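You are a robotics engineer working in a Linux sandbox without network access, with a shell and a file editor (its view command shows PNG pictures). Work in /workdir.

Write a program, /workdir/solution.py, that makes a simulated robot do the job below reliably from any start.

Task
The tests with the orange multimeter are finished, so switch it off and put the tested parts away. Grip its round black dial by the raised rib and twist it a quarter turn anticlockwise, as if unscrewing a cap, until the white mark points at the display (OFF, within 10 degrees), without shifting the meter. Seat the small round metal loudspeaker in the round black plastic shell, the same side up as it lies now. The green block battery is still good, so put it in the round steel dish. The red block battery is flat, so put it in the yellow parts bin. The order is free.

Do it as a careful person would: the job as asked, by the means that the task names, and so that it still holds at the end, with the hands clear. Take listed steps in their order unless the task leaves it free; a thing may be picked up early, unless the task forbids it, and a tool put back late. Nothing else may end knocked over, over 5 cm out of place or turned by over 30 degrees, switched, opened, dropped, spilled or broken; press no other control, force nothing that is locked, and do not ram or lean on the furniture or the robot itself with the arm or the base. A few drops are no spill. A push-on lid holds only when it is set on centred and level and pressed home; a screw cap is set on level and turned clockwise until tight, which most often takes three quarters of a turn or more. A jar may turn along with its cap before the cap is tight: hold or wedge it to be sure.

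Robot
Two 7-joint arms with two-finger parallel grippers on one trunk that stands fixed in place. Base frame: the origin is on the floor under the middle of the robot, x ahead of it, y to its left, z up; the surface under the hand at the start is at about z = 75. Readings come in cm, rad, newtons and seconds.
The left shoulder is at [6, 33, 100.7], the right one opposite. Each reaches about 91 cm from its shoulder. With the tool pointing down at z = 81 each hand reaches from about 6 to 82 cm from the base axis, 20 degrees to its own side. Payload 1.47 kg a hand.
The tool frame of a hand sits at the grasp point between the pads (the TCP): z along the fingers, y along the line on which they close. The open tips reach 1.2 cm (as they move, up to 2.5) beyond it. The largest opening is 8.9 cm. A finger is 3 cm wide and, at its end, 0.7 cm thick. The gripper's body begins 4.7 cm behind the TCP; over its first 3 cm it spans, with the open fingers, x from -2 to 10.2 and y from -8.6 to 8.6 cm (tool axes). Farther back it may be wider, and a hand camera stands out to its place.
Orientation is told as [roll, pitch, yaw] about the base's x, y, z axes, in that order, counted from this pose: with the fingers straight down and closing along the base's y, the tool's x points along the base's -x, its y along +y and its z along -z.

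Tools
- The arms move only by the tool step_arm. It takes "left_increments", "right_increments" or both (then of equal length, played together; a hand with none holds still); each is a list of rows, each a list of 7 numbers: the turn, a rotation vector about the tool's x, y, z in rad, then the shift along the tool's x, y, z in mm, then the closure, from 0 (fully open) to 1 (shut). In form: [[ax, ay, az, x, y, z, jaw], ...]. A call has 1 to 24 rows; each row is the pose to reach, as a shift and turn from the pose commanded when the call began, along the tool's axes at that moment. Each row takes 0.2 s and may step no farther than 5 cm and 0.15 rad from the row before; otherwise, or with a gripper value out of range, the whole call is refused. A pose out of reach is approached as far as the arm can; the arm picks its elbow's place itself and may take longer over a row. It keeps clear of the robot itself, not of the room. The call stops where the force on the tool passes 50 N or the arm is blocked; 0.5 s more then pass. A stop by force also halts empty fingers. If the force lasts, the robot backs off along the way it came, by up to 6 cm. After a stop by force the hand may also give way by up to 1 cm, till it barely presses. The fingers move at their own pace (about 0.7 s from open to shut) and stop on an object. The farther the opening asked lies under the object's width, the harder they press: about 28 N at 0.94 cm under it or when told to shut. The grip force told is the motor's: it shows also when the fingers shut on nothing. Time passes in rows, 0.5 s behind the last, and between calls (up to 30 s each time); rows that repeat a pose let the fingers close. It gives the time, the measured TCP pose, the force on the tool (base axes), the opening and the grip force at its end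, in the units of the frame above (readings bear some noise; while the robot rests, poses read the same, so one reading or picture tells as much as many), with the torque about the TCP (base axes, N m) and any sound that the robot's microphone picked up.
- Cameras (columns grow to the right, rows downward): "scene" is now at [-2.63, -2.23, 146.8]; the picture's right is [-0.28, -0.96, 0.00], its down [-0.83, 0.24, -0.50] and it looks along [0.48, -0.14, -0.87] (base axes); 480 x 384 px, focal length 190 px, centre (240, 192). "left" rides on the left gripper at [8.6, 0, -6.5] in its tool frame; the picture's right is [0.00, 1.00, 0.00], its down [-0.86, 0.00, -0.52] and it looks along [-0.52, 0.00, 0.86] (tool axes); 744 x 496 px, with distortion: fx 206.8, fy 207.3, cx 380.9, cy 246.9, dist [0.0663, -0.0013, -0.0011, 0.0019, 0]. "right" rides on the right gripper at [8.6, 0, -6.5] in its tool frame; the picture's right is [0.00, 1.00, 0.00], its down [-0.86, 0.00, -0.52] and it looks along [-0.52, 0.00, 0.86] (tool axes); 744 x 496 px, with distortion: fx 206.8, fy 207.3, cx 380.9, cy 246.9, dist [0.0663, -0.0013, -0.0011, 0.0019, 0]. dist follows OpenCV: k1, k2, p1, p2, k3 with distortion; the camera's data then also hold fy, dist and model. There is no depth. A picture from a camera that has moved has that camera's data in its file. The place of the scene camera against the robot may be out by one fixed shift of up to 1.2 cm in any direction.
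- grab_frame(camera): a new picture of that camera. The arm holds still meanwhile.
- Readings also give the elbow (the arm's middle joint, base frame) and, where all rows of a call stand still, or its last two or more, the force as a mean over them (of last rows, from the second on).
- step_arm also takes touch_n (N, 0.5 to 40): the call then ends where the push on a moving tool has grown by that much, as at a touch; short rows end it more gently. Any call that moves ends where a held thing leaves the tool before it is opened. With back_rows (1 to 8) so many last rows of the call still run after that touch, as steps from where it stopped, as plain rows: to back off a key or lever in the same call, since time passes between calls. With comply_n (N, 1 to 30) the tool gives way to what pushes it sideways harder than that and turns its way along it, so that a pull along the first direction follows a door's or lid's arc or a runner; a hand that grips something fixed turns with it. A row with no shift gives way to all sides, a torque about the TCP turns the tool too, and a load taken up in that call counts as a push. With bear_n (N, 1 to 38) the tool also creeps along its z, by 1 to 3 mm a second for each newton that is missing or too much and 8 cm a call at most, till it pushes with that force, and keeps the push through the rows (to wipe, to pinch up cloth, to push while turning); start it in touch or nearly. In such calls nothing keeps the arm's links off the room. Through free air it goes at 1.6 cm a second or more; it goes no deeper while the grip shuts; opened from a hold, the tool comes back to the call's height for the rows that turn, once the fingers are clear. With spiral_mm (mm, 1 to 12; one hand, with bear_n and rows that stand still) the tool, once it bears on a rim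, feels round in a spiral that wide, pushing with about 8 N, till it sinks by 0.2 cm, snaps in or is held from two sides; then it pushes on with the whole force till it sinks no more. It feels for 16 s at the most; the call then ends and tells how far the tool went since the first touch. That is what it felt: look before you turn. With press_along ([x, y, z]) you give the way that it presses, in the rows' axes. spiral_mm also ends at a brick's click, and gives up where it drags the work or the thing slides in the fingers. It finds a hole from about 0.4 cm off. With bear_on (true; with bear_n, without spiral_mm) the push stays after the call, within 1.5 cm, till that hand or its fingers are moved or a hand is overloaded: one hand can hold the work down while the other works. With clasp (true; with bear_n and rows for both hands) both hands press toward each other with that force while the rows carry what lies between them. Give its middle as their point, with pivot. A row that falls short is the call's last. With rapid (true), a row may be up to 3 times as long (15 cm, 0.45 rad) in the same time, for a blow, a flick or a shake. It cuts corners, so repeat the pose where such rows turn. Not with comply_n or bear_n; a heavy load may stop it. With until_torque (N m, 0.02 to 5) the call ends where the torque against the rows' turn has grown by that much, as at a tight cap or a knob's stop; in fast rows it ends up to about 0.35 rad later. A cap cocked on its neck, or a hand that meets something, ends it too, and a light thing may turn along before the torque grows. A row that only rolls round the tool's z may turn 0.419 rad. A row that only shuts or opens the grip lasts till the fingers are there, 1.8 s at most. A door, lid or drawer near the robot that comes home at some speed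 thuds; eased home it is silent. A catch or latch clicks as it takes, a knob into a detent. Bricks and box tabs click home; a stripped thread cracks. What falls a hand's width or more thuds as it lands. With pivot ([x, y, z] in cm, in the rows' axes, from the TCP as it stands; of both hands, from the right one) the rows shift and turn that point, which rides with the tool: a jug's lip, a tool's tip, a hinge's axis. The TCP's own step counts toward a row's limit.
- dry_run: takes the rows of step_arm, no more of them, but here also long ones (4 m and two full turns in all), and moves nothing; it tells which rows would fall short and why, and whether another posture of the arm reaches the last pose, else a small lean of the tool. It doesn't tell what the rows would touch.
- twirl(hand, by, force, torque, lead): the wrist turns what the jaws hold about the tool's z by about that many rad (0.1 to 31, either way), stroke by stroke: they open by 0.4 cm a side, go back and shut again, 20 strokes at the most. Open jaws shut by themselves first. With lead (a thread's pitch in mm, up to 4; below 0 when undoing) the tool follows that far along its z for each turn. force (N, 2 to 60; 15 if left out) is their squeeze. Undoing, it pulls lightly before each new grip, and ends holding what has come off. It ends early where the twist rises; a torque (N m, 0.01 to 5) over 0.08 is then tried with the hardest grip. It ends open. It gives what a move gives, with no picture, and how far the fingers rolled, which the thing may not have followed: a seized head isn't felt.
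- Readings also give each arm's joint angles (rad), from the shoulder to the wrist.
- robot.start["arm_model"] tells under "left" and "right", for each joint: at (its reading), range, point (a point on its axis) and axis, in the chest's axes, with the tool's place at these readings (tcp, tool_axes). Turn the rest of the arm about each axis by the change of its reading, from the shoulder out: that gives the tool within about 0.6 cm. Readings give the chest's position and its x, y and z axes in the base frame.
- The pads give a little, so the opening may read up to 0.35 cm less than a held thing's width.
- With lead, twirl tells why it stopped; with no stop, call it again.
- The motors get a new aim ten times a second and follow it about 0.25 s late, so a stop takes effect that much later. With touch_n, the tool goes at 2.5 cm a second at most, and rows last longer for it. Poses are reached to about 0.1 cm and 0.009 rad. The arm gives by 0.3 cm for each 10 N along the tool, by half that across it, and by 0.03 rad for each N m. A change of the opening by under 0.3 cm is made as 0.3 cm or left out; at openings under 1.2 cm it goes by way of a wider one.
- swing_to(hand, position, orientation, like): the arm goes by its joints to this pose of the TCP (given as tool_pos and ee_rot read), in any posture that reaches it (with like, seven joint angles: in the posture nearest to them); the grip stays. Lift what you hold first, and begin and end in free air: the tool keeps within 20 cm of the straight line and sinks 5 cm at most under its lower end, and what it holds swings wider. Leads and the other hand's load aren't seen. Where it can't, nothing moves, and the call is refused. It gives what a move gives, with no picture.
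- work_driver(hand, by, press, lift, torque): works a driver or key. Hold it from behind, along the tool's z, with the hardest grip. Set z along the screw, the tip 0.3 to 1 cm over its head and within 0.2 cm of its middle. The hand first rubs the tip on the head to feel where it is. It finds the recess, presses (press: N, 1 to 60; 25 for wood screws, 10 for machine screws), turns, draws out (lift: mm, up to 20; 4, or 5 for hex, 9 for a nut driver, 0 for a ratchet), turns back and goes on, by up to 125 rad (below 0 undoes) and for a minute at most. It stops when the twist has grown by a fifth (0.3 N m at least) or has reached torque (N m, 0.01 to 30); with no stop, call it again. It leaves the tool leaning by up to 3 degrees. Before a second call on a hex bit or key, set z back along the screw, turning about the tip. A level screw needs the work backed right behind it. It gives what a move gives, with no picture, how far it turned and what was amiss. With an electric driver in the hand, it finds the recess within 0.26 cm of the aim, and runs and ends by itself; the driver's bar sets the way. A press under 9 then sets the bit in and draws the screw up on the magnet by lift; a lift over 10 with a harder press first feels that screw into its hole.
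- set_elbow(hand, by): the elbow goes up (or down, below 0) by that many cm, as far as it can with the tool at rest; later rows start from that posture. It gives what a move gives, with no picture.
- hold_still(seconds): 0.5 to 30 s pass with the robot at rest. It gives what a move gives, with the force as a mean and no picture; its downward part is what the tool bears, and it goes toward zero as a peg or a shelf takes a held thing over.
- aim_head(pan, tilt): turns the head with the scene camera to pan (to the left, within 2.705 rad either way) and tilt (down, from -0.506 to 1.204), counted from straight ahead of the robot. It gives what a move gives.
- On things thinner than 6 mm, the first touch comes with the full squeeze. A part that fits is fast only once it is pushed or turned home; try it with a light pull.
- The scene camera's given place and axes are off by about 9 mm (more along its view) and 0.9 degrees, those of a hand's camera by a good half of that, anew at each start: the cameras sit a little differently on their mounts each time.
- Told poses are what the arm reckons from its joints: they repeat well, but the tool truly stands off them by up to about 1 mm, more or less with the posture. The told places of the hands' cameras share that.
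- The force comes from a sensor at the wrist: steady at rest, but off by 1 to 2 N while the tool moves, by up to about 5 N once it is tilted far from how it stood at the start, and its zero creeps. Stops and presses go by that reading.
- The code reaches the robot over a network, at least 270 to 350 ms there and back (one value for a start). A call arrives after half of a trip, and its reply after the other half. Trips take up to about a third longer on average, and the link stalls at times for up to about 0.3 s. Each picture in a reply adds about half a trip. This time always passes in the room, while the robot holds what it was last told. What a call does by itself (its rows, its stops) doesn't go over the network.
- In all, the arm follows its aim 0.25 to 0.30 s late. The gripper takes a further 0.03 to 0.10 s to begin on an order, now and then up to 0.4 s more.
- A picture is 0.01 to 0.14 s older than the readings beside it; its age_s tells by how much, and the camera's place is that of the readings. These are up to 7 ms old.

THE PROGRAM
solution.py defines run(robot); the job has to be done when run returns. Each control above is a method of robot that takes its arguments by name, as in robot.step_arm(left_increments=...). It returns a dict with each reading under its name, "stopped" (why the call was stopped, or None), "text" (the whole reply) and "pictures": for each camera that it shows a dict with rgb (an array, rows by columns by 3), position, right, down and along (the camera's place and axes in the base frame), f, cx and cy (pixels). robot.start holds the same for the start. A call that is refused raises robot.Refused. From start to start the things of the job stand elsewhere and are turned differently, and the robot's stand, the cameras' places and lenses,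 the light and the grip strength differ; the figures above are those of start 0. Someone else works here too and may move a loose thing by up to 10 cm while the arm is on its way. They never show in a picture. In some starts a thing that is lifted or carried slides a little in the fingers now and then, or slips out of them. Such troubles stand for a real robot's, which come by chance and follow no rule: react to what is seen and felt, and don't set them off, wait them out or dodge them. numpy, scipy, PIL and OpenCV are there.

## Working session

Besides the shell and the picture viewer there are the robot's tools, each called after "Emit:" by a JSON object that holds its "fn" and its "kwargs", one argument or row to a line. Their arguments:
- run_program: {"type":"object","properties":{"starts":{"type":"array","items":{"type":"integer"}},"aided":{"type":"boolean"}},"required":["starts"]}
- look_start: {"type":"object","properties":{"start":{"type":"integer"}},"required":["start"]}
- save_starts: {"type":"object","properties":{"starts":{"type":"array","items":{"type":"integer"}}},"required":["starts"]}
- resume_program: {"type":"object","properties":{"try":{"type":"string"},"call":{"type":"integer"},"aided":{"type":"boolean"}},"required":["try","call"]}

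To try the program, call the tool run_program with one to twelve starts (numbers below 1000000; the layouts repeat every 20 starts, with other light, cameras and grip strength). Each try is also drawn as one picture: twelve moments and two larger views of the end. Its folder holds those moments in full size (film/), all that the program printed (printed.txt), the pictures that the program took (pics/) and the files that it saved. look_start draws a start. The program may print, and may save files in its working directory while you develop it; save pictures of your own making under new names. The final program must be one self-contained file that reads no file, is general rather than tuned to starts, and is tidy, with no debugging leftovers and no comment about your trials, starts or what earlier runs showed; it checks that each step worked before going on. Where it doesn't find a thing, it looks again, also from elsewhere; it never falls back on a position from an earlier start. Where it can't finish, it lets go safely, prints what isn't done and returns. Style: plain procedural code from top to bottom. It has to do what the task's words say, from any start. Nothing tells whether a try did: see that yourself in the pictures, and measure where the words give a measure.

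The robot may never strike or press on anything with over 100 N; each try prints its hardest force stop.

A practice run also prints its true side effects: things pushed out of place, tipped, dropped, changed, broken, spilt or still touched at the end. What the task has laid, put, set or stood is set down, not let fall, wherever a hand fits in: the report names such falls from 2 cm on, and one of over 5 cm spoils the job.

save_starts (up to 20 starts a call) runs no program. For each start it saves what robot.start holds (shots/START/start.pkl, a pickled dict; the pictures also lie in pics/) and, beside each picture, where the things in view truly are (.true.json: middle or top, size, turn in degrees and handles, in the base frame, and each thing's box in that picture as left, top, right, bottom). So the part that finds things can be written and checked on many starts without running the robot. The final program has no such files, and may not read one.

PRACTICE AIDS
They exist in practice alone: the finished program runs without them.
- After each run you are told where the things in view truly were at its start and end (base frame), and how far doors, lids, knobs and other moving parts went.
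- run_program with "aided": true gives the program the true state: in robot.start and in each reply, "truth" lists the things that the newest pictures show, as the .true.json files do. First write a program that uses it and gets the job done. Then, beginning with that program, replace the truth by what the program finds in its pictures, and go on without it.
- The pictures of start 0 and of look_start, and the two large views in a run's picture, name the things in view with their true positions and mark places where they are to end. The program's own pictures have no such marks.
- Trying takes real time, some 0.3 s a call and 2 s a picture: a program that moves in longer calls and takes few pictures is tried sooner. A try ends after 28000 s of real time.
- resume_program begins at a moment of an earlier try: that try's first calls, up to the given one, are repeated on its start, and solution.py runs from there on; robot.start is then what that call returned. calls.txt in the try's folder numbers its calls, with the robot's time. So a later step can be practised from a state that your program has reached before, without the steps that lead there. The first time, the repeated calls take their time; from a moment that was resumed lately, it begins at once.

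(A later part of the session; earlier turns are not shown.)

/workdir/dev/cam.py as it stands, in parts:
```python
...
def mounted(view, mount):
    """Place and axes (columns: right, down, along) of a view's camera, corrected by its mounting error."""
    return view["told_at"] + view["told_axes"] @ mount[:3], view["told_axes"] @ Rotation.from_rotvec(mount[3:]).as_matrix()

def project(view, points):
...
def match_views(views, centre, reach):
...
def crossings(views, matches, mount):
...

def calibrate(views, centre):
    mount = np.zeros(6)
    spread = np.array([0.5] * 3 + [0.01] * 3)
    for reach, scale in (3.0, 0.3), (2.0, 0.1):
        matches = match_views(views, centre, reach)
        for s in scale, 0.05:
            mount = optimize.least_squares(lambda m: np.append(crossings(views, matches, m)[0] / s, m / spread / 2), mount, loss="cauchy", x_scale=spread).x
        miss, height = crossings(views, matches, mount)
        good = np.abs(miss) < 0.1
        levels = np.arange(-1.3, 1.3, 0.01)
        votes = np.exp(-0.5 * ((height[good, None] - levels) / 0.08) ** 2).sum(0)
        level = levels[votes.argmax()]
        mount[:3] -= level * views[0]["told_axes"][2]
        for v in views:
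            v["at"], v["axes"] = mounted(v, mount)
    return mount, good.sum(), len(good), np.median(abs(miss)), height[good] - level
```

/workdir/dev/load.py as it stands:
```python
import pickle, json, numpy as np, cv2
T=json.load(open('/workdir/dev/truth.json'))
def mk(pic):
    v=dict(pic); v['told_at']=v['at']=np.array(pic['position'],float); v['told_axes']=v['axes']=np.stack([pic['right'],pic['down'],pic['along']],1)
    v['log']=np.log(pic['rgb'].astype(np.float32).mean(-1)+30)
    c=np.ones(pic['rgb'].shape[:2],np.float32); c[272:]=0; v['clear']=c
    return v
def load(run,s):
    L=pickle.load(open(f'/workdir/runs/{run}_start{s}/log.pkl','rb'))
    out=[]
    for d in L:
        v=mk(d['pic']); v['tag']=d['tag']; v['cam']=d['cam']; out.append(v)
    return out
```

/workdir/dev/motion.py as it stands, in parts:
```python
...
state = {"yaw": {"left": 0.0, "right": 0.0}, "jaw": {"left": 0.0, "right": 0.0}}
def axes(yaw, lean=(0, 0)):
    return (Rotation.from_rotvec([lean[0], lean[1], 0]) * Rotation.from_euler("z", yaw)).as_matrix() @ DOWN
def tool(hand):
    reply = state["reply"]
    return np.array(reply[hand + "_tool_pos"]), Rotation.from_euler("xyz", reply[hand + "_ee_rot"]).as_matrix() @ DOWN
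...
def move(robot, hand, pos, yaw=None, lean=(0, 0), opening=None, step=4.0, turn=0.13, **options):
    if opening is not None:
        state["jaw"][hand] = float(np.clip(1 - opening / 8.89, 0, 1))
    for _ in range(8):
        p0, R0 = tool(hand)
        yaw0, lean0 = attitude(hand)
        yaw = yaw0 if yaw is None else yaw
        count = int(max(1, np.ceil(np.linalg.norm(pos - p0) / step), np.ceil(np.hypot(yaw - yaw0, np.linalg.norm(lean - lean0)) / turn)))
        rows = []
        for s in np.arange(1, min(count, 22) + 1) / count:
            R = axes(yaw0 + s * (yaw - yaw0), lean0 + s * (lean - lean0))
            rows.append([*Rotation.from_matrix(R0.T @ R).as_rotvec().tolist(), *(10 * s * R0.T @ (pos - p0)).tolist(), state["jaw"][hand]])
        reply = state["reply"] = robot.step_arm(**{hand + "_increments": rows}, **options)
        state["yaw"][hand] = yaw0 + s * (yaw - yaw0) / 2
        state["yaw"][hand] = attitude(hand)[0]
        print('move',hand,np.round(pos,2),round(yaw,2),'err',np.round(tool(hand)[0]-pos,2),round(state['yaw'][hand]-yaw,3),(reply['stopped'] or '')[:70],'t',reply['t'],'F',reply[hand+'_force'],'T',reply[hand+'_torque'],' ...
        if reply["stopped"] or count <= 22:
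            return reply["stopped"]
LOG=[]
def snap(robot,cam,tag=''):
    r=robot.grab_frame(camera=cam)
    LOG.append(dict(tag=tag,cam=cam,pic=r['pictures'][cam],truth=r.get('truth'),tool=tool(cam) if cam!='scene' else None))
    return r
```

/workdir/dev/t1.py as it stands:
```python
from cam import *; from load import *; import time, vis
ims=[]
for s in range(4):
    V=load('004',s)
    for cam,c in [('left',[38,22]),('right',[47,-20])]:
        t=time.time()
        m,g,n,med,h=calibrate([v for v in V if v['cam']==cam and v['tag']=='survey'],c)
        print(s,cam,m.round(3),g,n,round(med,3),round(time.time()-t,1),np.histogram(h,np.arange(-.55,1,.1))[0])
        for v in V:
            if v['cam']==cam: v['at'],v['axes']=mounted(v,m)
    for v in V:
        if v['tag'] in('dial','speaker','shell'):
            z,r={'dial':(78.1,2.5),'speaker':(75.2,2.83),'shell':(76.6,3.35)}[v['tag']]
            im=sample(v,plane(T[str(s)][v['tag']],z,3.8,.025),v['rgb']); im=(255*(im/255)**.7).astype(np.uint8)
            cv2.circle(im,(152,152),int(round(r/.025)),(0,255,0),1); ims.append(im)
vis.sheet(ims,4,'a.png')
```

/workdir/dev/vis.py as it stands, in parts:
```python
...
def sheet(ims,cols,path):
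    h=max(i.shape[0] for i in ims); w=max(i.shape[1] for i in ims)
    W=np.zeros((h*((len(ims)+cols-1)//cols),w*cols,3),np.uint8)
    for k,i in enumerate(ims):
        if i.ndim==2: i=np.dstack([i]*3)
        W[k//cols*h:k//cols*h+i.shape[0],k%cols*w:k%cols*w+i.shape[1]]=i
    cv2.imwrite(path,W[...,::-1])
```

View /workdir/dev/a.png

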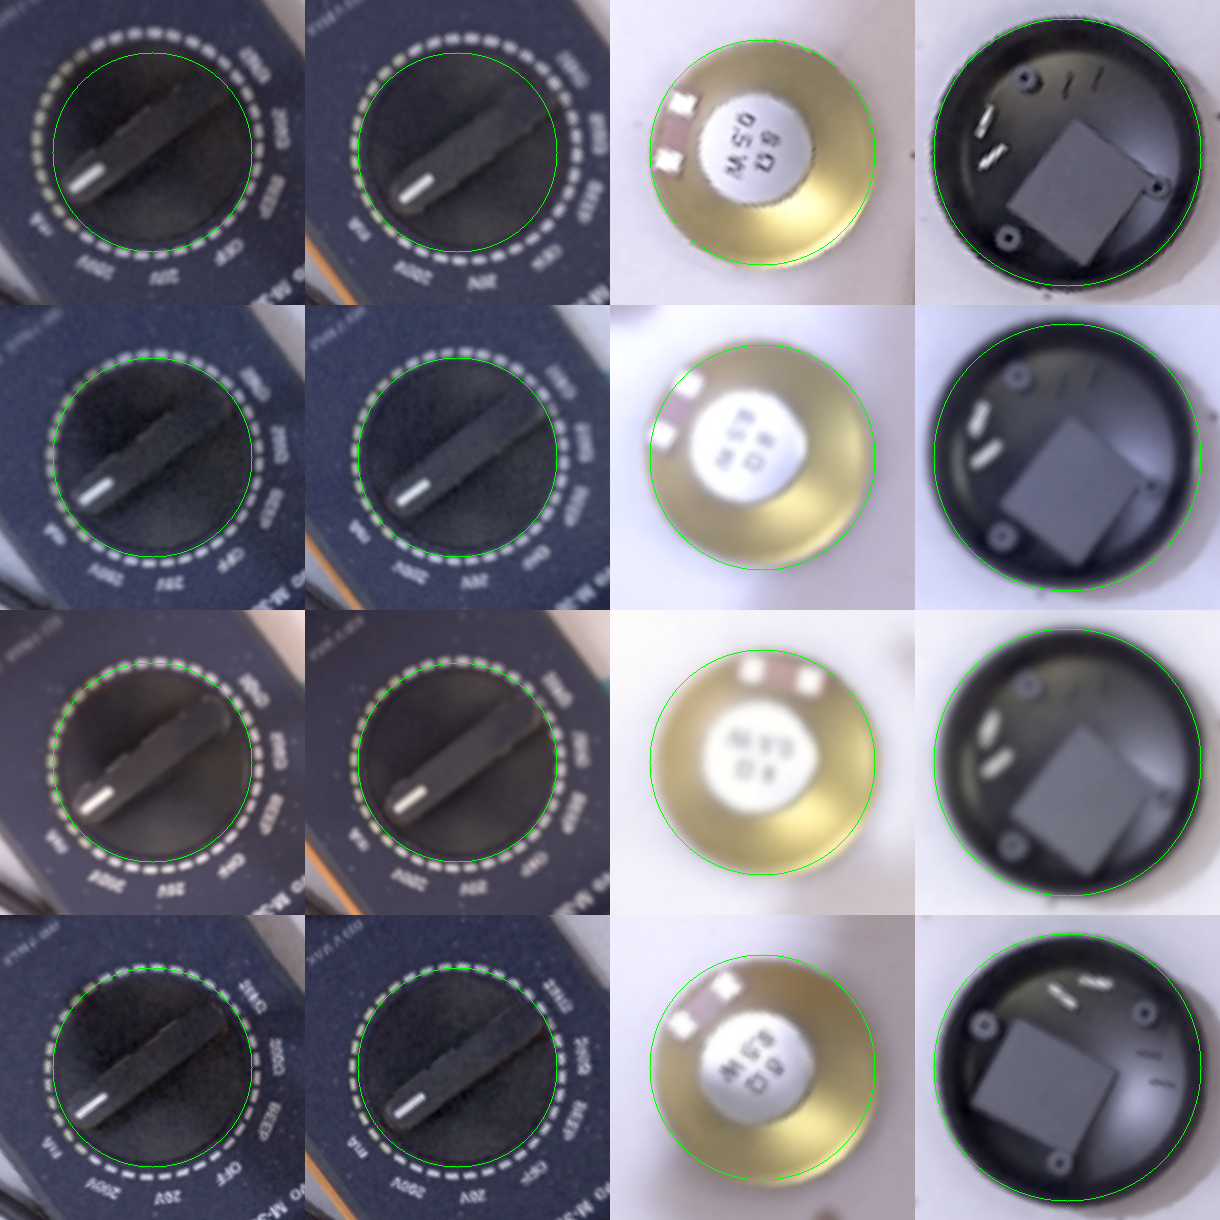

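```bash
cd /workdir/dev; python3 - <<'E'
s=open('cam.py').read()
i=s.index('def calibrate')
s=s[:i]+'''def calibrate(views, centre):
    up = views[0]["told_axes"][2]
    sideways = np.linalg.svd(up[None])[2][1:]
    fit, rise = np.zeros(5), 0.0
    spread = np.array([0.5, 0.5, 0.01, 0.01, 0.01])
    def mount(p):
        return np.append(p[:2] @ sideways + rise * up, p[2:])
    for reach, scale in (3.0, 0.3), (2.0, 0.1):
        matches = match_views(views, centre, reach)
        for s in scale, 0.05:
            fit = optimize.least_squares(lambda p: np.append(crossings(views, matches, mount(p))[0] / s, p / spread / 2), fit, loss="cauchy", x_scale=spread).x
        miss, height = crossings(views, matches, mount(fit))
        good = np.abs(miss) < 0.1
        levels = np.arange(-1.5, 1.5, 0.01)
        votes = np.exp(-0.5 * ((height[good, None] - levels) / 0.08) ** 2).sum(0)
        level = levels[votes.argmax()]
        rise -= level
        for v in views:
            v["at"], v["axes"] = mounted(v, mount(fit))
    return mount(fit), good.sum(), len(good), np.median(abs(miss)), height[good] - level
'''
open('cam.py','w').write(s)
E
python3 t1.py; cat >> load.py <<'E'
def cal(run,s):
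    import cam
    V=load(run,s)
    for c,ce in [('left',[38,22]),('right',[47,-20])]:
        m=cam.calibrate([v for v in V if v['cam']==c and v['tag']=='survey'],ce)[0]
        for v in V:
            if v['cam']==c: v['at'],v['axes']=cam.mounted(v,m)
    return V
E
cat > t2.py <<'E'
from cam import *; from load import *; import vis
V=cal('004',0); b=T['0']['bin']
ims=[]
def seg(im,v,A,B,col):
    P=project(v,np.linspace(A,B,20))*1.0
    cv2.polylines(im,[np.round(P*16).astype(np.int32)],False,col,1,cv2.LINE_AA,4)
for v in [V[7],V[8],V[13],V[14]]:
    im=v['rgb'].copy()
    for z in (75,87.5):
        C=[np.array([b[0]+sx*11.75,b[1]+sy*7.5,z]) for sx,sy in[(1,1),(1,-1),(-1,-1),(-1,1)]]
        for k in range(4): seg(im,v,C[k],C[(k+1)%4],(255,0,0) if z>80 else (0,0,255))
    ims.append(im)
vis.sheet(ims,2,'a.png')
E
python3 t2.py
```

```text
0 left [ 0.765  0.173 -0.385  0.005  0.009 -0.005] 594 688 0.023 1.1 [  1   3   6   9  61 108  51  40  25  17  11   6   7   1   3]
0 right [-0.348  0.234 -0.067  0.004  0.002 -0.001] 137 191 0.042 1.4 [ 1  1  0  2 15 32 14  6  1  8  6  3  1  5  2]
1 left [ 0.475 -0.249  0.351 -0.01  -0.008 -0.007] 559 629 0.023 0.9 [ 1  1  3  3 43 82 39 32 25 25 13  4 10  3  6]
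1 right [ 0.02  -0.155  0.21  -0.    -0.002  0.002] 147 227 0.054 1.2 [ 0  1  1  2 12 27 13  2  8  8  7  5  2  1  4]
2 left [-0.216  0.408 -0.279 -0.001 -0.001 -0.   ] 581 680 0.025 1.0 [ 1  0  3  5 46 54 44 19 12  6 14  5  7  5 11]
2 right [-0.003  0.223 -0.018  0.009  0.002 -0.001] 272 383 0.047 1.1 [ 0  0  5  7 24 57 25 25 12  6  4  2  8  4  3]
3 left [-0.398 -0.349  0.256  0.004  0.001  0.003] 561 636 0.019 0.8 [ 0  0  2  6 34 96 44 32 31 17  6  3  3  4  4]
3 right [-0.138 -0.009 -0.871 -0.     0.009 -0.001] 239 302 0.042 1.1 [ 1  0  1  6 30 71 33 10  8  5 12  6  3  4  1]
```

View /workdir/dev/a.png

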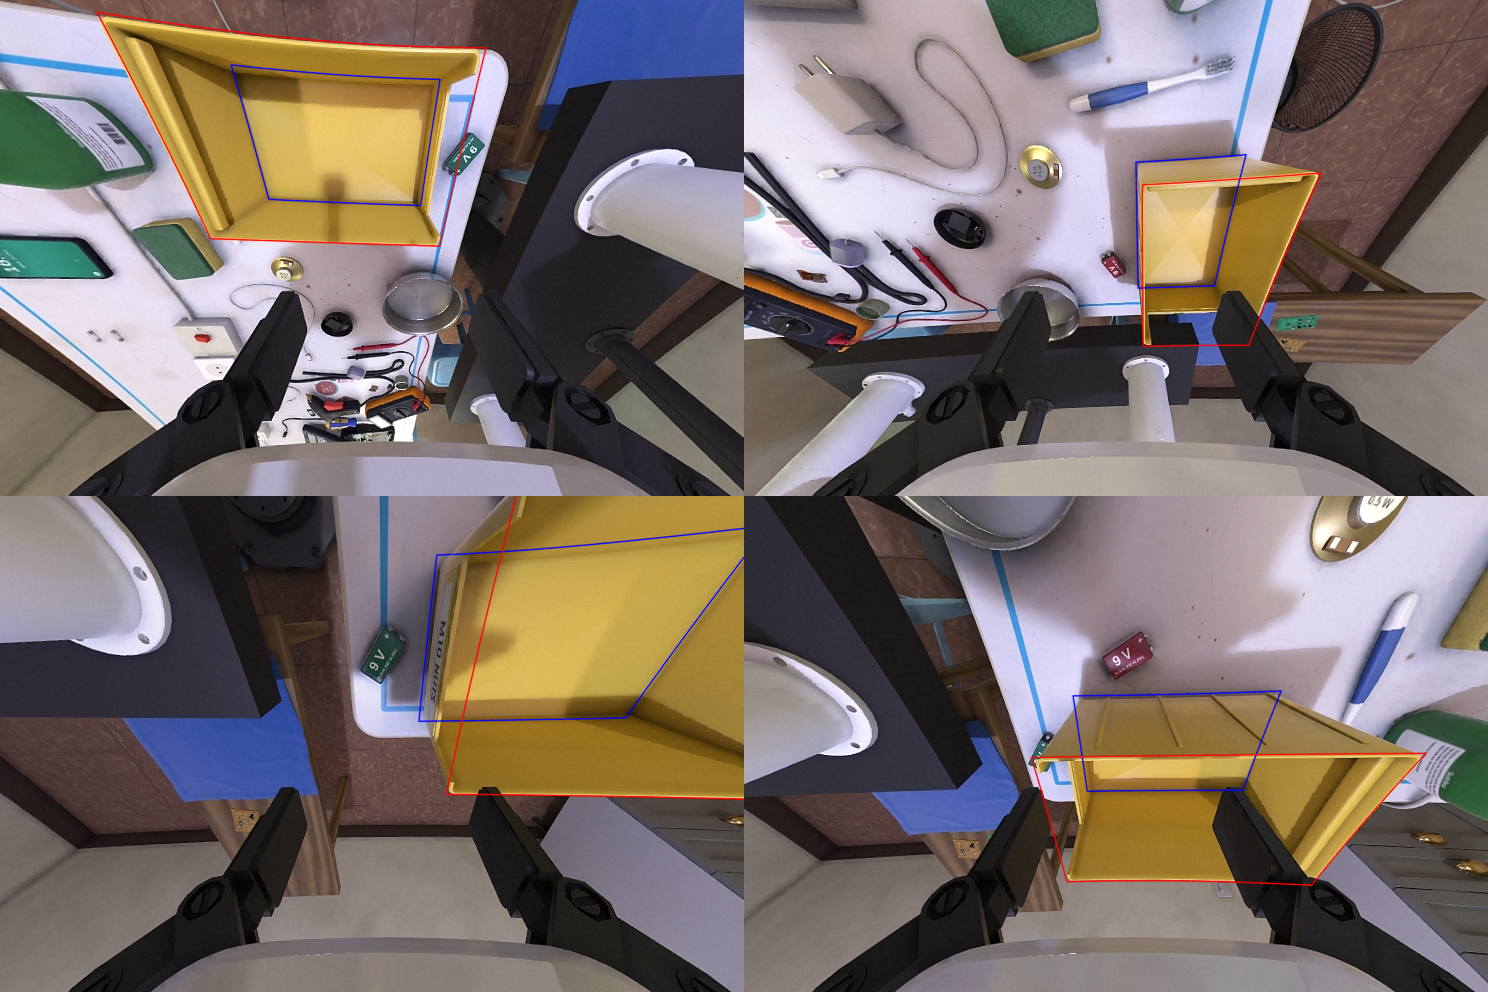

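```bash
cd /workdir; sed -i "s/        print('move'/        log('move'/" dev/motion.py; cat >> dev/motion.py <<'E'
LF=open('log.txt','w')
def log(*a): print(*a,file=LF,flush=True)
def jaws(robot,hand,opening):
    state['jaw'][hand]=float(np.clip(1-opening/8.89,0,1))
    r=state['reply']=robot.step_arm(**{hand+'_increments':[[0,0,0,0,0,0,state['jaw'][hand]]]})
    log('jaws',opening,r[hand+'_opening'],r[hand+'_grasp_force'],r[hand+'_force'],r[hand+'_torque'],r[hand+'_tool_pos'],r['stopped'])
def tr(*names):
    for t in state['reply']['truth']:
        if t['name'] in names: log('   TRUTH',t['name'],t.get('centre'),t.get('yaw'),t.get('tilt'),t.get('now'))
E
cat dev/motion.py > solution.py; cat >> solution.py <<'E'
def run(robot):
    state['reply']=robot.start
    A=lambda *a:np.array(a,float)
    h='left'; y=np.radians(127)
    move(robot,h,A(34.5,30,90),y,opening=0); move(robot,h,A(34.5,30,83),y)
    move(robot,h,A(34.5,30,80),y,step=.15,touch_n=2)
    move(robot,h,A(34.5,30,83),y,opening=2.0); snap(robot,h,'pre')
    move(robot,h,A(34.5,30,80),y,step=.15,touch_n=2)
    p=tool(h)[0]; p[:2]=34.5,30; p[2]+=.15
    move(robot,h,p,y); jaws(robot,h,0); tr('multimeter','multimeter dial')
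    for k in range(1,11):
        move(robot,h,p,y+k*np.radians(9.5)); tr('multimeter','multimeter dial'); log([l for l in state['reply']['text'].split('\n') if 'sound' in l or 'hear' in l])
    jaws(robot,h,2.0); tr('multimeter','multimeter dial')
    move(robot,h,p+[0,0,6]); snap(robot,h,'post'); move(robot,h,A(36,32,100))
    h='right'; y=np.radians(-13+180-90)
    move(robot,h,A(59.4,-18.2,95),y,opening=3.6); move(robot,h,A(59.4,-18.2,84),y); snap(robot,h,'pre')
    move(robot,h,A(59.4,-18.2,80.5),y); move(robot,h,A(59.4,-18.2,77),y,step=.15,touch_n=2); tr('spare loudspeaker')
    p=tool(h)[0]; p[:2]=59.4,-18.2; p[2]+=.2
    move(robot,h,p,y); jaws(robot,h,0); tr('spare loudspeaker')
    move(robot,h,p+[0,0,4],y,step=1); snap(robot,h,'held'); tr('spare loudspeaker')
    for dx,dy in [(0,0),(.2,0),(.35,0),(.5,0),(0,.2),(0,.35),(-.35,0),(0,-.35),(0,0)]:
        q=A(51+dx,-4+dy,p[2]+2.5)
        move(robot,h,q,y); move(robot,h,q,y)
        if dx==0 and dy==0: snap(robot,h,'hover')
        log('OFFSET',dx,dy)
        move(robot,h,q-[0,0,3],y,step=.15,touch_n=2); tr('spare loudspeaker','round speaker shell')
        if not(dx==0 and dy==0): move(robot,h,q,y)
    jaws(robot,h,3.6); move(robot,h,q+[0,0,5]); snap(robot,h,'seated'); tr('spare loudspeaker','round speaker shell')
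    move(robot,h,q+[0,0,15])
    y=np.radians(30+180); 
    move(robot,h,A(42.6,-27.1,95),y,opening=3.8,lean=(-.17,0))
    log(tool(h)[1])
    pickle.dump(LOG,open('log.pkl','wb'))
E
```

```text
(no output)
```

Emit:
{"fn": "run_program", "kwargs": {
  "starts": [0],
  "aided": true
}}

```text
start 0: the program ran to its end; ended at 115 s after 72 calls; force stops 0; side effects: multimeter was pushed out of place; picture: runs/005_start0/film.png
truly, at the start (base frame, cm): multimeter dial middle [34.5, 30.0, 78.4], turned to 90.0 degrees (shut 0.0, open 90.0); spare loudspeaker middle [59.4, -18.2, 75.9], turned -13.0 degrees; round speaker shell middle [51.0, -4.0, 75.8], turned -90.0 degrees; green nine volt battery middle [31.7, -38.8, 75.8], turned 57.0 degrees; screw dish top [34.0, -12.7, 76.4], turned 10.0 degrees; red nine volt battery middle [42.6, -27.1, 75.8], turned 30.0 degrees; scrap box top [48.0, -39.0, 75.4], turned -90.0 degrees; parts bin middle [48.0, -39.0, 81.2], turned -90.0 degrees; red probe middle [43.5, 4.5, 75.7], turned 8.0 degrees; black probe middle [45.0, 8.0, 75.7], turned 8.0 degrees; small motor middle [47.7, 14.6, 76.0], turned -122.0 degrees; cut mains lead middle [45.0, 15.2, 75.4]; charging plug middle [59.2, 9.0, 75.3], turned 10.0 degrees; red test lead middle [31.2, 9.4, 75.7]; black test lead middle [32.3, 14.3, 75.9]; glue gun cord middle [51.8, 21.2, 75.7]
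truly, at the end (base frame, cm): multimeter dial middle [34.5, 30.0, 78.4], turned to 30.2 degrees (shut 0.0, open 90.0); spare loudspeaker middle [51.1, -3.7, 76.8], turned -10.0 degrees; round speaker shell middle [51.1, -3.7, 75.8], turned -90.0 degrees; green nine volt battery middle [31.7, -38.8, 75.8], turned 57.0 degrees; screw dish top [34.0, -12.7, 76.4], turned 10.0 degrees; red nine volt battery middle [42.6, -27.1, 75.8], turned 30.0 degrees; scrap box top [48.0, -39.0, 75.4], turned -90.0 degrees; parts bin middle [48.0, -39.0, 81.2], turned -90.0 degrees; meter hold button middle [38.8, 32.6, 78.3], slid to -0.0 (shut 0.0, open 0.2); black lead plug middle [33.4, 23.3, 79.1], turned -21.0 degrees; red lead plug middle [35.0, 22.6, 79.1], turned -21.0 degrees; multimeter middle [34.9, 31.1, 77.0], turned -21.0 degrees; steel parts dish middle [34.0, -12.7, 77.1], turned 10.0 degrees; power jack middle [38.1, 22.7, 75.4], turned -110.0 degrees; charging port board middle [42.7, 24.5, 75.2], turned -108.0 degrees; roll of clear tape middle [35.4, 18.6, 75.9], turned -75.0 degrees
truly, parts that move: multimeter dial turns from 0 (shut) to 90 (open) degrees: 90 at the start, 26.5 to 90 on the way, 30.2 at the end; meter hold button slides from 0 (shut) to 2 (open) mm: -0 at the start, -0 to -0 on the way, -0 at the end; glue gun trigger slides from 0 (shut) to 11 (open) mm: -0 at the start, -0 to -0 on the way, -0 at the end
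```

```bash
cd /workdir; cat runs/005_start0/log.txt | sed 's/stopped in row/ST/; s/ (.* hand): the force.* t / t /; s/ j7.*//' | grep -v '^\[\]' | awk '/OFFSET/{o=1} {if(!o || /ST|TRUTH|OFFSET|jaws/) print}' | cut -c1-170
```

```text
move left [34.5 30.  90. ] 2.22 err [-0.02 -0.01  0.03] -0.004  t 4.3 F [0.1, 0.3, 0.1] T [-0.03, 0.0, 0.0] op 0.0 23.0
move left [34.5 30.  83. ] 2.22 err [-0.03  0.06 -0.04] 0.003  t 5.5 F [0.0, 0.3, 0.0] T [-0.04, 0.0, 0.0] op 0.0 22.7
move left [34.5 30.  80. ] 2.22 err [0.01 0.03 1.38] 0.003 ST 13 t 8.9 F [0.3, -0.1, 0.5] T [0.01, 0.04, 0.0] op 0.0 21.7
move left [34.5 30.  83. ] 2.22 err [ 0.   -0.01  0.02] -0.002  t 10.5 F [0.3, 0.4, -0.3] T [-0.05, 0.05, 0.0] op 1.99 0.1
move left [34.5 30.  80. ] 2.22 err [-0.02  0.    0.86] -0.002 ST 17 t 15.1 F [-0.2, 0.2, 0.4] T [0.0, 0.02, 0.01] op 1.99 0.0
move left [34.5  30.   81.01] 2.22 err [-0.01 -0.03 -0.04] -0.002  t 16.2 F [-0.1, 0.0, 0.2] T [0.0, 0.0, 0.0] op 1.99 0.0
jaws 0 0.9 27.8 [-1.2, 0.7, 1.8] [-0.07, -0.1, 0.08] [34.47, 29.97, 80.97] None
   TRUTH multimeter dial [34.5, 30.0, 78.4] None None 90.0
   TRUTH multimeter [35.4, 30.7, 77.0] -53.0 0 None
move left [34.5  30.   81.01] 2.38 err [ 0.01  0.01 -0.02] 0.004  t 18.6 F [0.3, 0.2, 0.1] T [-0.04, -0.04, -0.01] op 0.9 28.3
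   TRUTH multimeter dial [34.5, 30.0, 78.4] None None 80.8
   TRUTH multimeter [35.5, 30.8, 77.0] -53.0 0 None
move left [34.5  30.   81.01] 2.55 err [ 0.08 -0.01  0.01] -0.005  t 20.7 F [-0.3, 0.3, -0.1] T [-0.05, -0.01, 0.01] op 0.9 28.4
   TRUTH multimeter dial [34.6, 30.0, 78.4] None None 72.3
   TRUTH multimeter [35.5, 30.7, 77.0] -52.0 0 None
move left [34.5  30.   81.01] 2.71 err [ 0.   -0.01  0.04] 0.004  t 21.9 F [0.3, 0.0, -0.4] T [0.0, 0.09, 0.0] op 0.9 28.0
   TRUTH multimeter dial [34.5, 30.0, 78.5] None None 60.0
   TRUTH multimeter [35.5, 30.7, 77.0] -54.0 0 None
['heard: click']
move left [34.5  30.   81.01] 2.88 err [-0.02 -0.04  0.05] -0.002  t 23.1 F [0.0, 0.1, -0.1] T [-0.03, 0.05, -0.01] op 0.9 27.8
   TRUTH multimeter dial [34.5, 30.0, 78.5] None None 59.9
   TRUTH multimeter [35.3, 30.8, 77.0] -45.0 0 None
move left [34.5  30.   81.01] 3.05 err [-0.02  0.03  0.01] -0.002  t 24.4 F [0.2, 0.5, -0.1] T [-0.1, 0.06, 0.0] op 0.9 28.1
   TRUTH multimeter dial [34.5, 30.0, 78.4] None None 59.8
   TRUTH multimeter [35.2, 31.0, 77.0] -36.0 0 None
move left [34.5  30.   81.01] 3.21 err [0.02 0.02 0.  ] -0.001  t 25.6 F [0.1, 0.1, -0.4] T [-0.04, 0.04, 0.0] op 0.9 27.7
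   TRUTH multimeter dial [34.5, 30.0, 78.4] None None 59.9
   TRUTH multimeter [35.1, 31.1, 77.0] -26.0 0 None
move left [34.5  30.   81.01] 3.38 err [-0.05  0.02  0.02] -0.0  t 26.8 F [-0.1, 0.7, -0.3] T [-0.09, 0.06, -0.05] op 0.9 27.8
   TRUTH multimeter dial [34.5, 30.0, 78.4] None None 55.6
   TRUTH multimeter [34.9, 31.1, 77.0] -21.0 0 None
move left [34.5  30.   81.01] 3.54 err [ 0.03  0.01 -0.01] 0.007  t 28.1 F [0.1, 0.3, 0.2] T [-0.06, 0.06, -0.01] op 0.9 28.6
   TRUTH multimeter dial [34.5, 30.0, 78.4] None None 44.7
   TRUTH multimeter [35.0, 31.1, 77.0] -22.0 0 None
move left [34.5  30.   81.01] 3.71 err [ 0.   -0.05  0.01] -0.007  t 29.3 F [0.1, 0.1, 0.0] T [-0.04, 0.04, 0.0] op 0.9 27.6
   TRUTH multimeter dial [34.5, 30.0, 78.4] None None 30.1
   TRUTH multimeter [35.1, 31.0, 77.0] -28.0 0 None
['heard: click']
move left [34.5  30.   81.01] 3.87 err [ 0.01  0.03 -0.01] 0.007  t 30.5 F [-0.2, 0.2, 0.0] T [-0.06, 0.03, -0.04] op 0.9 27.9
   TRUTH multimeter dial [34.5, 30.0, 78.4] None None 26.5
   TRUTH multimeter [35.0, 31.2, 77.0] -21.0 0 None
jaws 2.0 1.95 0.0 [-0.3, 0.3, 0.1] [-0.03, -0.04, 0.0] [34.44, 30.02, 80.91] None
   TRUTH multimeter dial [34.5, 30.0, 78.4] None None 30.2
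   TRUTH multimeter [34.9, 31.1, 77.0] -21.0 0 None
move left [34.5  30.   87.01] 3.88 err [0.01 0.01 0.05] -0.007  t 33.7 F [0.0, -0.1, -0.2] T [0.02, 0.03, 0.0] op 1.95 0.2
move left [ 36.  32. 100.] 3.87 err [0.02 0.05 0.02] 0.003  t 35.8 F [0.1, 0.2, 0.0] T [-0.03, 0.02, 0.0] op 1.95 0.0
move right [ 59.4 -18.2  95. ] 1.34 err [ 0.03  0.04 -0.04] 0.0  t 38.8 F [-0.2, -0.1, 0.0] T [0.01, -0.02, 0.01] op 3.55 0.0
move right [ 59.4 -18.2  84. ] 1.34 err [-0.11  0.05  0.03] 0.0  t 40.3 F [-0.1, 0.7, 0.1] T [-0.09, -0.01, 0.02] op 3.55 0.1
move right [ 59.4 -18.2  80.5] 1.34 err [ 0.03  0.01 -0.01] -0.002  t 41.9 F [0.2, 0.0, 0.0] T [0.0, 0.02, 0.01] op 3.55 0.1
move right [ 59.4 -18.2  77. ] 1.34 err [ 0.11 -0.02  1.05] -0.002 ST 19 t 46.4 F [0.0, 0.1, 0.5] T [0.0, 0.0, 0.01] op 3.55 0.0
   TRUTH spare loudspeaker [59.4, -18.2, 75.9] -13.0 0 None
move right [ 59.4  -18.2   78.25] 1.34 err [-0.02 -0.01  0.02] -0.002  t 47.5 F [0.0, 0.0, -0.1] T [-0.01, 0.01, 0.0] op 3.55 0.1
jaws 0 2.69 27.5 [0.0, 0.1, 0.1] [0.0, 0.0, 0.01] [59.37, -18.19, 78.26] None
   TRUTH spare loudspeaker [59.4, -18.2, 76.0] -13.0 0 None
move right [ 59.4  -18.2   82.25] 1.34 err [-0.09 -0.01 -0.02] 0.007  t 50.3 F [0.3, 0.2, -0.1] T [-0.02, 0.04, 0.0] op 2.69 27.8
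   TRUTH spare loudspeaker [59.3, -18.2, 79.9] -13.0 0 None
move right [51.   -4.   80.75] 1.34 err [0.06 0.03 0.01] 0.0  t 52.7 F [-0.1, 0.4, -0.2] T [-0.05, -0.01, 0.0] op 2.69 27.4
move right [51.   -4.   80.75] 1.34 err [ 0.04 -0.05 -0.04] 0.0  t 53.7 F [0.5, 0.1, -0.2] T [-0.02, 0.06, 0.0] op 2.69 27.8
OFFSET 0 0
move right [51.   -4.   77.75] 1.34 err [0.02 0.05 1.42] 0.0 ST 13 t 57.5 F [-0.1, -0.2, 0.3] T [0.04, 0.02, 0.0] op 2.69 27.9
   TRUTH spare loudspeaker [51.1, -4.0, 76.9] -13.0 0 None
   TRUTH round speaker shell [51.0, -4.0, 75.8] -90.0 0 None
OFFSET 0.2 0
move right [51.2  -4.   77.75] 1.34 err [0.05 0.03 2.18] 0.0 ST 8 t 62.0 F [0.2, 0.2, 0.3] T [-0.01, 0.02, 0.0] op 2.69 28.2
   TRUTH spare loudspeaker [51.3, -4.0, 77.6] -13.0 0 None
   TRUTH round speaker shell [51.1, -4.0, 75.8] -90.0 0 None
OFFSET 0.35 0
move right [51.35 -4.   77.75] 1.34 err [0.   0.02 2.15] -0.002 ST 8 t 67.5 F [-0.2, 0.0, 0.4] T [0.02, -0.01, 0.01] op 2.69 27.9
   TRUTH spare loudspeaker [51.4, -4.0, 77.6] -13.0 0 None
   TRUTH round speaker shell [51.1, -3.9, 75.8] -90.0 0 None
OFFSET 0.5 0
move right [51.5  -4.   77.75] 1.34 err [0.04 0.   2.16] 0.003 ST 8 t 74.5 F [0.0, -0.3, 0.7] T [0.02, -0.02, 0.0] op 2.69 27.9
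   TRUTH spare loudspeaker [51.6, -4.0, 77.6] -13.0 0 None
   TRUTH round speaker shell [51.1, -3.9, 75.8] -90.0 0 None
OFFSET 0 0.2
move right [51.   -3.8  77.75] 1.34 err [ 0.03 -0.01  1.4 ] 0.001 ST 14 t 81.1 F [0.0, 0.1, 0.5] T [-0.02, 0.02, 0.01] op 2.69 28.1
   TRUTH spare loudspeaker [51.1, -3.8, 76.9] -13.0 0 None
   TRUTH round speaker shell [51.1, -3.8, 75.8] -90.0 0 None
OFFSET 0 0.35
move right [51.   -3.65 77.75] 1.34 err [-0.02 -0.05  1.41] 0.002 ST 12 t 87.4 F [0.0, 0.2, 0.0] T [0.01, 0.0, 0.01] op 2.69 27.5
   TRUTH spare loudspeaker [51.0, -3.7, 76.9] -13.0 0 None
   TRUTH round speaker shell [51.1, -3.7, 75.8] -90.0 0 None
OFFSET -0.35 0
move right [50.65 -4.   77.75] 1.34 err [0.04 0.   2.13] -0.007 ST 7 t 93.4 F [0.1, 0.1, 0.2] T [0.0, 0.06, -0.01] op 2.69 27.8
   TRUTH spare loudspeaker [50.7, -4.0, 77.6] -14.0 0 None
   TRUTH round speaker shell [51.1, -3.7, 75.8] -90.0 0 None
OFFSET 0 -0.35
move right [51.   -4.35 77.75] 1.34 err [ 0.04 -0.02  2.14] 0.002 ST 8 t 99.8 F [-0.3, 0.1, 0.4] T [-0.02, -0.02, 0.0] op 2.69 27.6
   TRUTH spare loudspeaker [51.1, -4.4, 77.6] -13.0 0 None
   TRUTH round speaker shell [51.1, -3.7, 75.8] -90.0 0 None
OFFSET 0 0
move right [51.   -4.   77.75] 1.34 err [0.04 0.04 2.09] 0.004 ST 9 t 105.8 F [-0.3, 0.0, 0.3] T [-0.02, -0.02, 0.01] op 2.69 28.4
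   TRUTH spare loudspeaker [51.1, -4.0, 77.5] -13.0 1 None
   TRUTH round speaker shell [51.1, -3.7, 75.8] -90.0 0 None
jaws 3.6 3.63 0.0 [0.2, 0.0, 0.1] [-0.01, 0.04, 0.0] [50.94, -3.99, 79.85] None
   TRUTH spare loudspeaker [51.1, -3.7, 76.8] -10.0 0 None
   TRUTH round speaker shell [51.1, -3.7, 75.8] -90.0 0 None
```

```bash
cd /workdir/dev; cat > t3.py <<'E'
from cam import *; from load import *; import vis
V=load('005',0)
print([v['tag'] for v in V])
ims=[cv2.resize(v['rgb'][110:380,230:530],None,fx=1.66,fy=1.66,interpolation=cv2.INTER_CUBIC) for v in V]
vis.sheet([(255*(i/255)**.75).astype(np.uint8) for i in ims],3,'a.png')
E
python3 t3.py
```

```text
['pre', 'post', 'pre', 'held', 'hover', 'hover', 'seated']
```

View /workdir/dev/a.png

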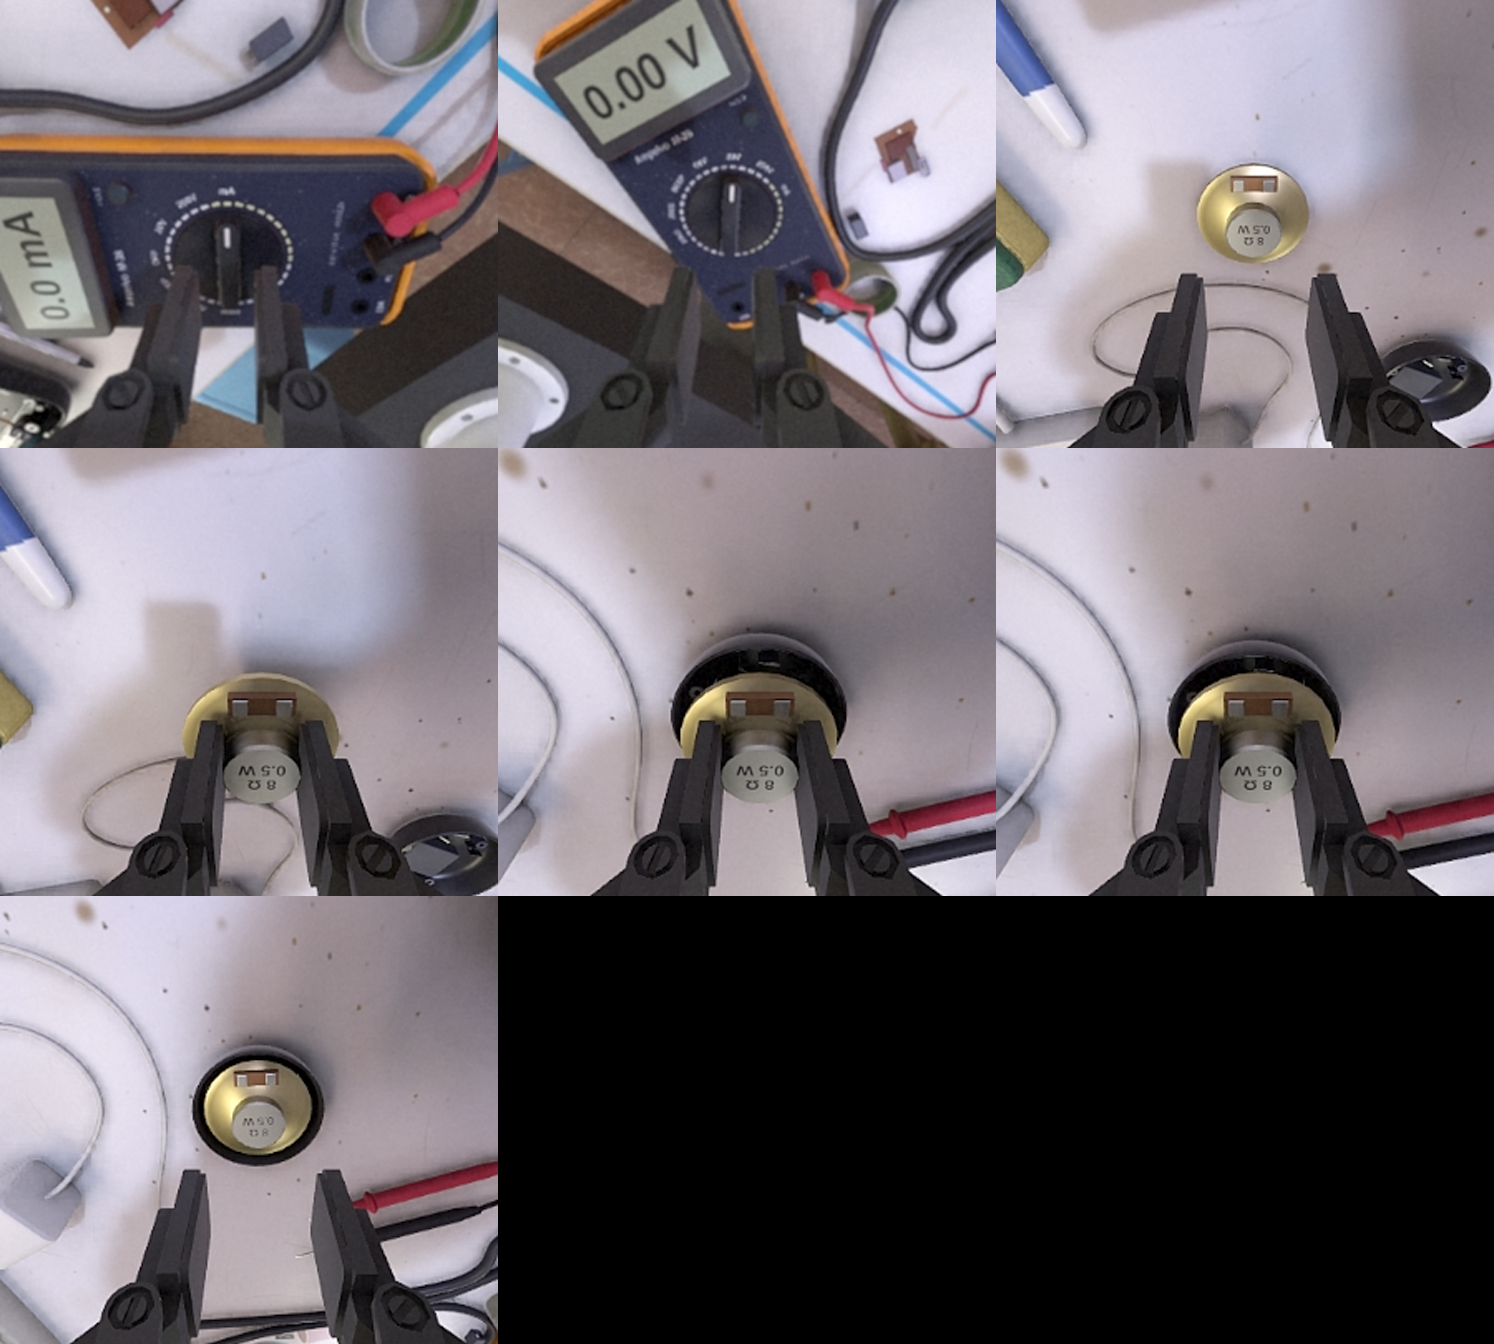

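```bash
cd /workdir; sed -i "s/(reply\['stopped'\] or '')\[:70\]/(reply['stopped'] or '').replace('stopped in row','ST').replace('hand): the force on the tool changed by as much as was asked','')[:40]/" dev/motion.py; cat dev/motion.py > solution.py; cat >> solution.py <<'E'
def run(robot):
    state['reply']=robot.start
    A=lambda *a:np.array(a,float)
    h='left'; y=np.radians(127)
    move(robot,h,A(34.5,30,90),y,opening=2.2); move(robot,h,A(34.5,30,82),y)
    move(robot,h,A(34.5,30,80),y,step=.15,touch_n=2)
    p=tool(h)[0]; p[:2]=34.5,30; p[2]+=.1
    move(robot,h,p,y); jaws(robot,h,0); tr('multimeter','multimeter dial')
    rows=[[0,0,0,0,0,0,1]]*5+[[0,0,-np.radians(93)*k/17,0,0,0,1] for k in range(1,18)]+[[0,0,-np.radians(93),0,0,0,1]]*2
    r=state['reply']=robot.step_arm(left_increments=rows,bear_n=15)
    log(r['text'][:600], '\n', r['text'][-300:], list(r)); tr('multimeter','multimeter dial')
    jaws(robot,h,2.0); tr('multimeter','multimeter dial')
    move(robot,h,p+[0,0,6]); snap(robot,h,'post'); tr('multimeter','multimeter dial'); move(robot,h,A(36,32,100))
    h='right'; y=np.radians(-13+180-90)
    move(robot,h,A(59.4,-18.2,95),y,opening=3.6)
    move(robot,h,A(59.4,-18.2,79.5),y); move(robot,h,A(59.4,-18.2,78.25),y,step=.3,touch_n=2)
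    p=A(59.4,-18.2,78.25)
    move(robot,h,p,y); jaws(robot,h,0); tr('spare loudspeaker')
    move(robot,h,p+[0,0,4],y,step=1)
    q=A(51,-4,p[2]+2.5)
    move(robot,h,q,y); move(robot,h,q,y)
    move(robot,h,q-[0,0,3],y,step=.15,touch_n=2); tr('spare loudspeaker','round speaker shell')
    for f in 8,20,35:
        r=state['reply']=robot.step_arm(right_increments=[[0,0,0,0,0,0,1]]*8,bear_n=f)
        log(f,r['right_tool_pos'],r['right_force'],r['stopped'],[l for l in r['text'].split('\n') if 'heard' in l]); tr('spare loudspeaker','round speaker shell')
    jaws(robot,h,3.6); move(robot,h,q+[0,0,5]); tr('spare loudspeaker','round speaker shell')
    move(robot,h,q+[0,0,15])
    # green -> bin and back out, as a fit test
    y=np.radians(57+180)
    g=A(31.7,-38.8,77.7)
    y=np.radians(30+180); g=A(42.6,-27.1,77.9)
    move(robot,h,A(42.6,-22,95),y,opening=6.0)
    y=np.radians(300); lean=np.radians(20)*A(-np.sin(y),np.cos(y))
    R=axes(y,lean); log(R.round(2))
    g=A(42.6,-27.1,75.7)-2.1*R[:,2]
    move(robot,h,g-16*R[:,2],y,lean); move(robot,h,g-6*R[:,2],y,lean,step=1,touch_n=3); snap(robot,h,'pre')
    move(robot,h,g,y,lean,step=.5,touch_n=3); jaws(robot,h,0); tr('red nine volt battery','parts bin')
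    move(robot,h,g+[0,0,1],y,lean); move(robot,h,g+[3,9,1],y,lean); move(robot,h,g+[3,9,-1],y,lean,step=.2,touch_n=2); jaws(robot,h,6); tr('red nine volt battery','parts bin')
    move(robot,h,g+[3,9,8],y,lean); snap(robot,h,'x')
    t=[t for t in LOG[-1]['truth'] if t['name'].startswith('red nine')][0]
    g=A(*t['centre'][:2],77.9); y=np.radians(t['yaw']+180)
    move(robot,h,g+[0,0,16],y,opening=3.8); move(robot,h,g,y,step=.5,touch_n=3); jaws(robot,h,0)
    move(robot,h,g+[0,0,16],y); move(robot,h,A(50,-39,94),2*np.pi-.001-np.pi*0-np.pi); snap(robot,h,'overbin')
    move(robot,h,A(46,-39,94)); move(robot,h,A(46,-39,77),step=.5,touch_n=2); tr('red nine volt battery','parts bin')
    jaws(robot,h,3.2); tr('red nine volt battery','parts bin')
    move(robot,h,A(46,-39,94),step=1,touch_n=3); tr('red nine volt battery','parts bin'); snap(robot,h,'done')
    pickle.dump(LOG,open('log.pkl','wb'))
E
```

```text
(no output)
```

Emit:
{"fn": "run_program", "kwargs": {
  "starts": [0],
  "aided": true
}}

```text
start 0: the program ran to its end; ended at 95 s after 49 calls; force stops 1, the hardest at 61 N; side effects: scrap box tipped; scrap box was pushed out of place; picture: runs/006_start0/film.png
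truly, at the start (base frame, cm): multimeter dial middle [34.5, 30.0, 78.4], turned to 90.0 degrees (shut 0.0, open 90.0); spare loudspeaker middle [59.4, -18.2, 75.9], turned -13.0 degrees; round speaker shell middle [51.0, -4.0, 75.8], turned -90.0 degrees; green nine volt battery middle [31.7, -38.8, 75.8], turned 57.0 degrees; screw dish top [34.0, -12.7, 76.4], turned 10.0 degrees; red nine volt battery middle [42.6, -27.1, 75.8], turned 30.0 degrees; scrap box top [48.0, -39.0, 75.4], turned -90.0 degrees; parts bin middle [48.0, -39.0, 81.2], turned -90.0 degrees; red probe middle [43.5, 4.5, 75.7], turned 8.0 degrees; black probe middle [45.0, 8.0, 75.7], turned 8.0 degrees; small motor middle [47.7, 14.6, 76.0], turned -122.0 degrees; cut mains lead middle [45.0, 15.2, 75.4]; charging plug middle [59.2, 9.0, 75.3], turned 10.0 degrees; red test lead middle [31.2, 9.4, 75.7]; black test lead middle [32.3, 14.3, 75.9]; glue gun cord middle [51.8, 21.2, 75.7]
truly, at the end (base frame, cm): multimeter dial middle [34.5, 30.0, 78.4], turned to 0.2 degrees (shut 0.0, open 90.0); spare loudspeaker middle [51.4, -3.8, 76.8], turned -13.0 degrees; round speaker shell middle [51.3, -3.8, 75.8], turned -89.0 degrees; green nine volt battery middle [31.7, -38.8, 75.8], turned 57.0 degrees; screw dish top [34.0, -12.7, 76.4], turned 10.0 degrees; red nine volt battery middle [42.6, -27.1, 75.8], turned 30.0 degrees; parts bin middle [49.1, -43.7, 82.3], turned -104.0 degrees; meter hold button middle [39.5, 30.1, 78.3], slid to -0.0 (shut 0.0, open 0.2); black lead plug middle [30.1, 24.7, 79.0], turned -51.0 degrees; multimeter middle [35.4, 30.7, 77.0], turned -51.0 degrees; power jack middle [38.1, 22.7, 75.4], turned -110.0 degrees; charging port board middle [42.7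, 24.5, 75.2], turned -108.0 degrees; roll of clear tape middle [35.0, 19.2, 75.9], turned -90.0 degrees; toothbrush middle [67.5, -33.0, 75.8], turned -82.0 degrees; glue gun trigger middle [54.5, 30.9, 76.5], slid to -0.0 (shut 0.0, open 1.1); glue gun middle [54.2, 30.0, 76.5], turned -68.0 degrees
truly, parts that move: multimeter dial turns from 0 (shut) to 90 (open) degrees: 90 at the start, -2.9 to 90 on the way, 0.2 at the end; meter hold button slides from 0 (shut) to 2 (open) mm: -0 at the start, -0 to -0 on the way, -0 at the end; glue gun trigger slides from 0 (shut) to 11 (open) mm: -0 at the start, -0 to -0 on the way, -0 at the end; socket board switch turns from -12 (shut) to 12 (open) degrees: -12 at the start, -12 to -12 on the way, -12 at the end
```

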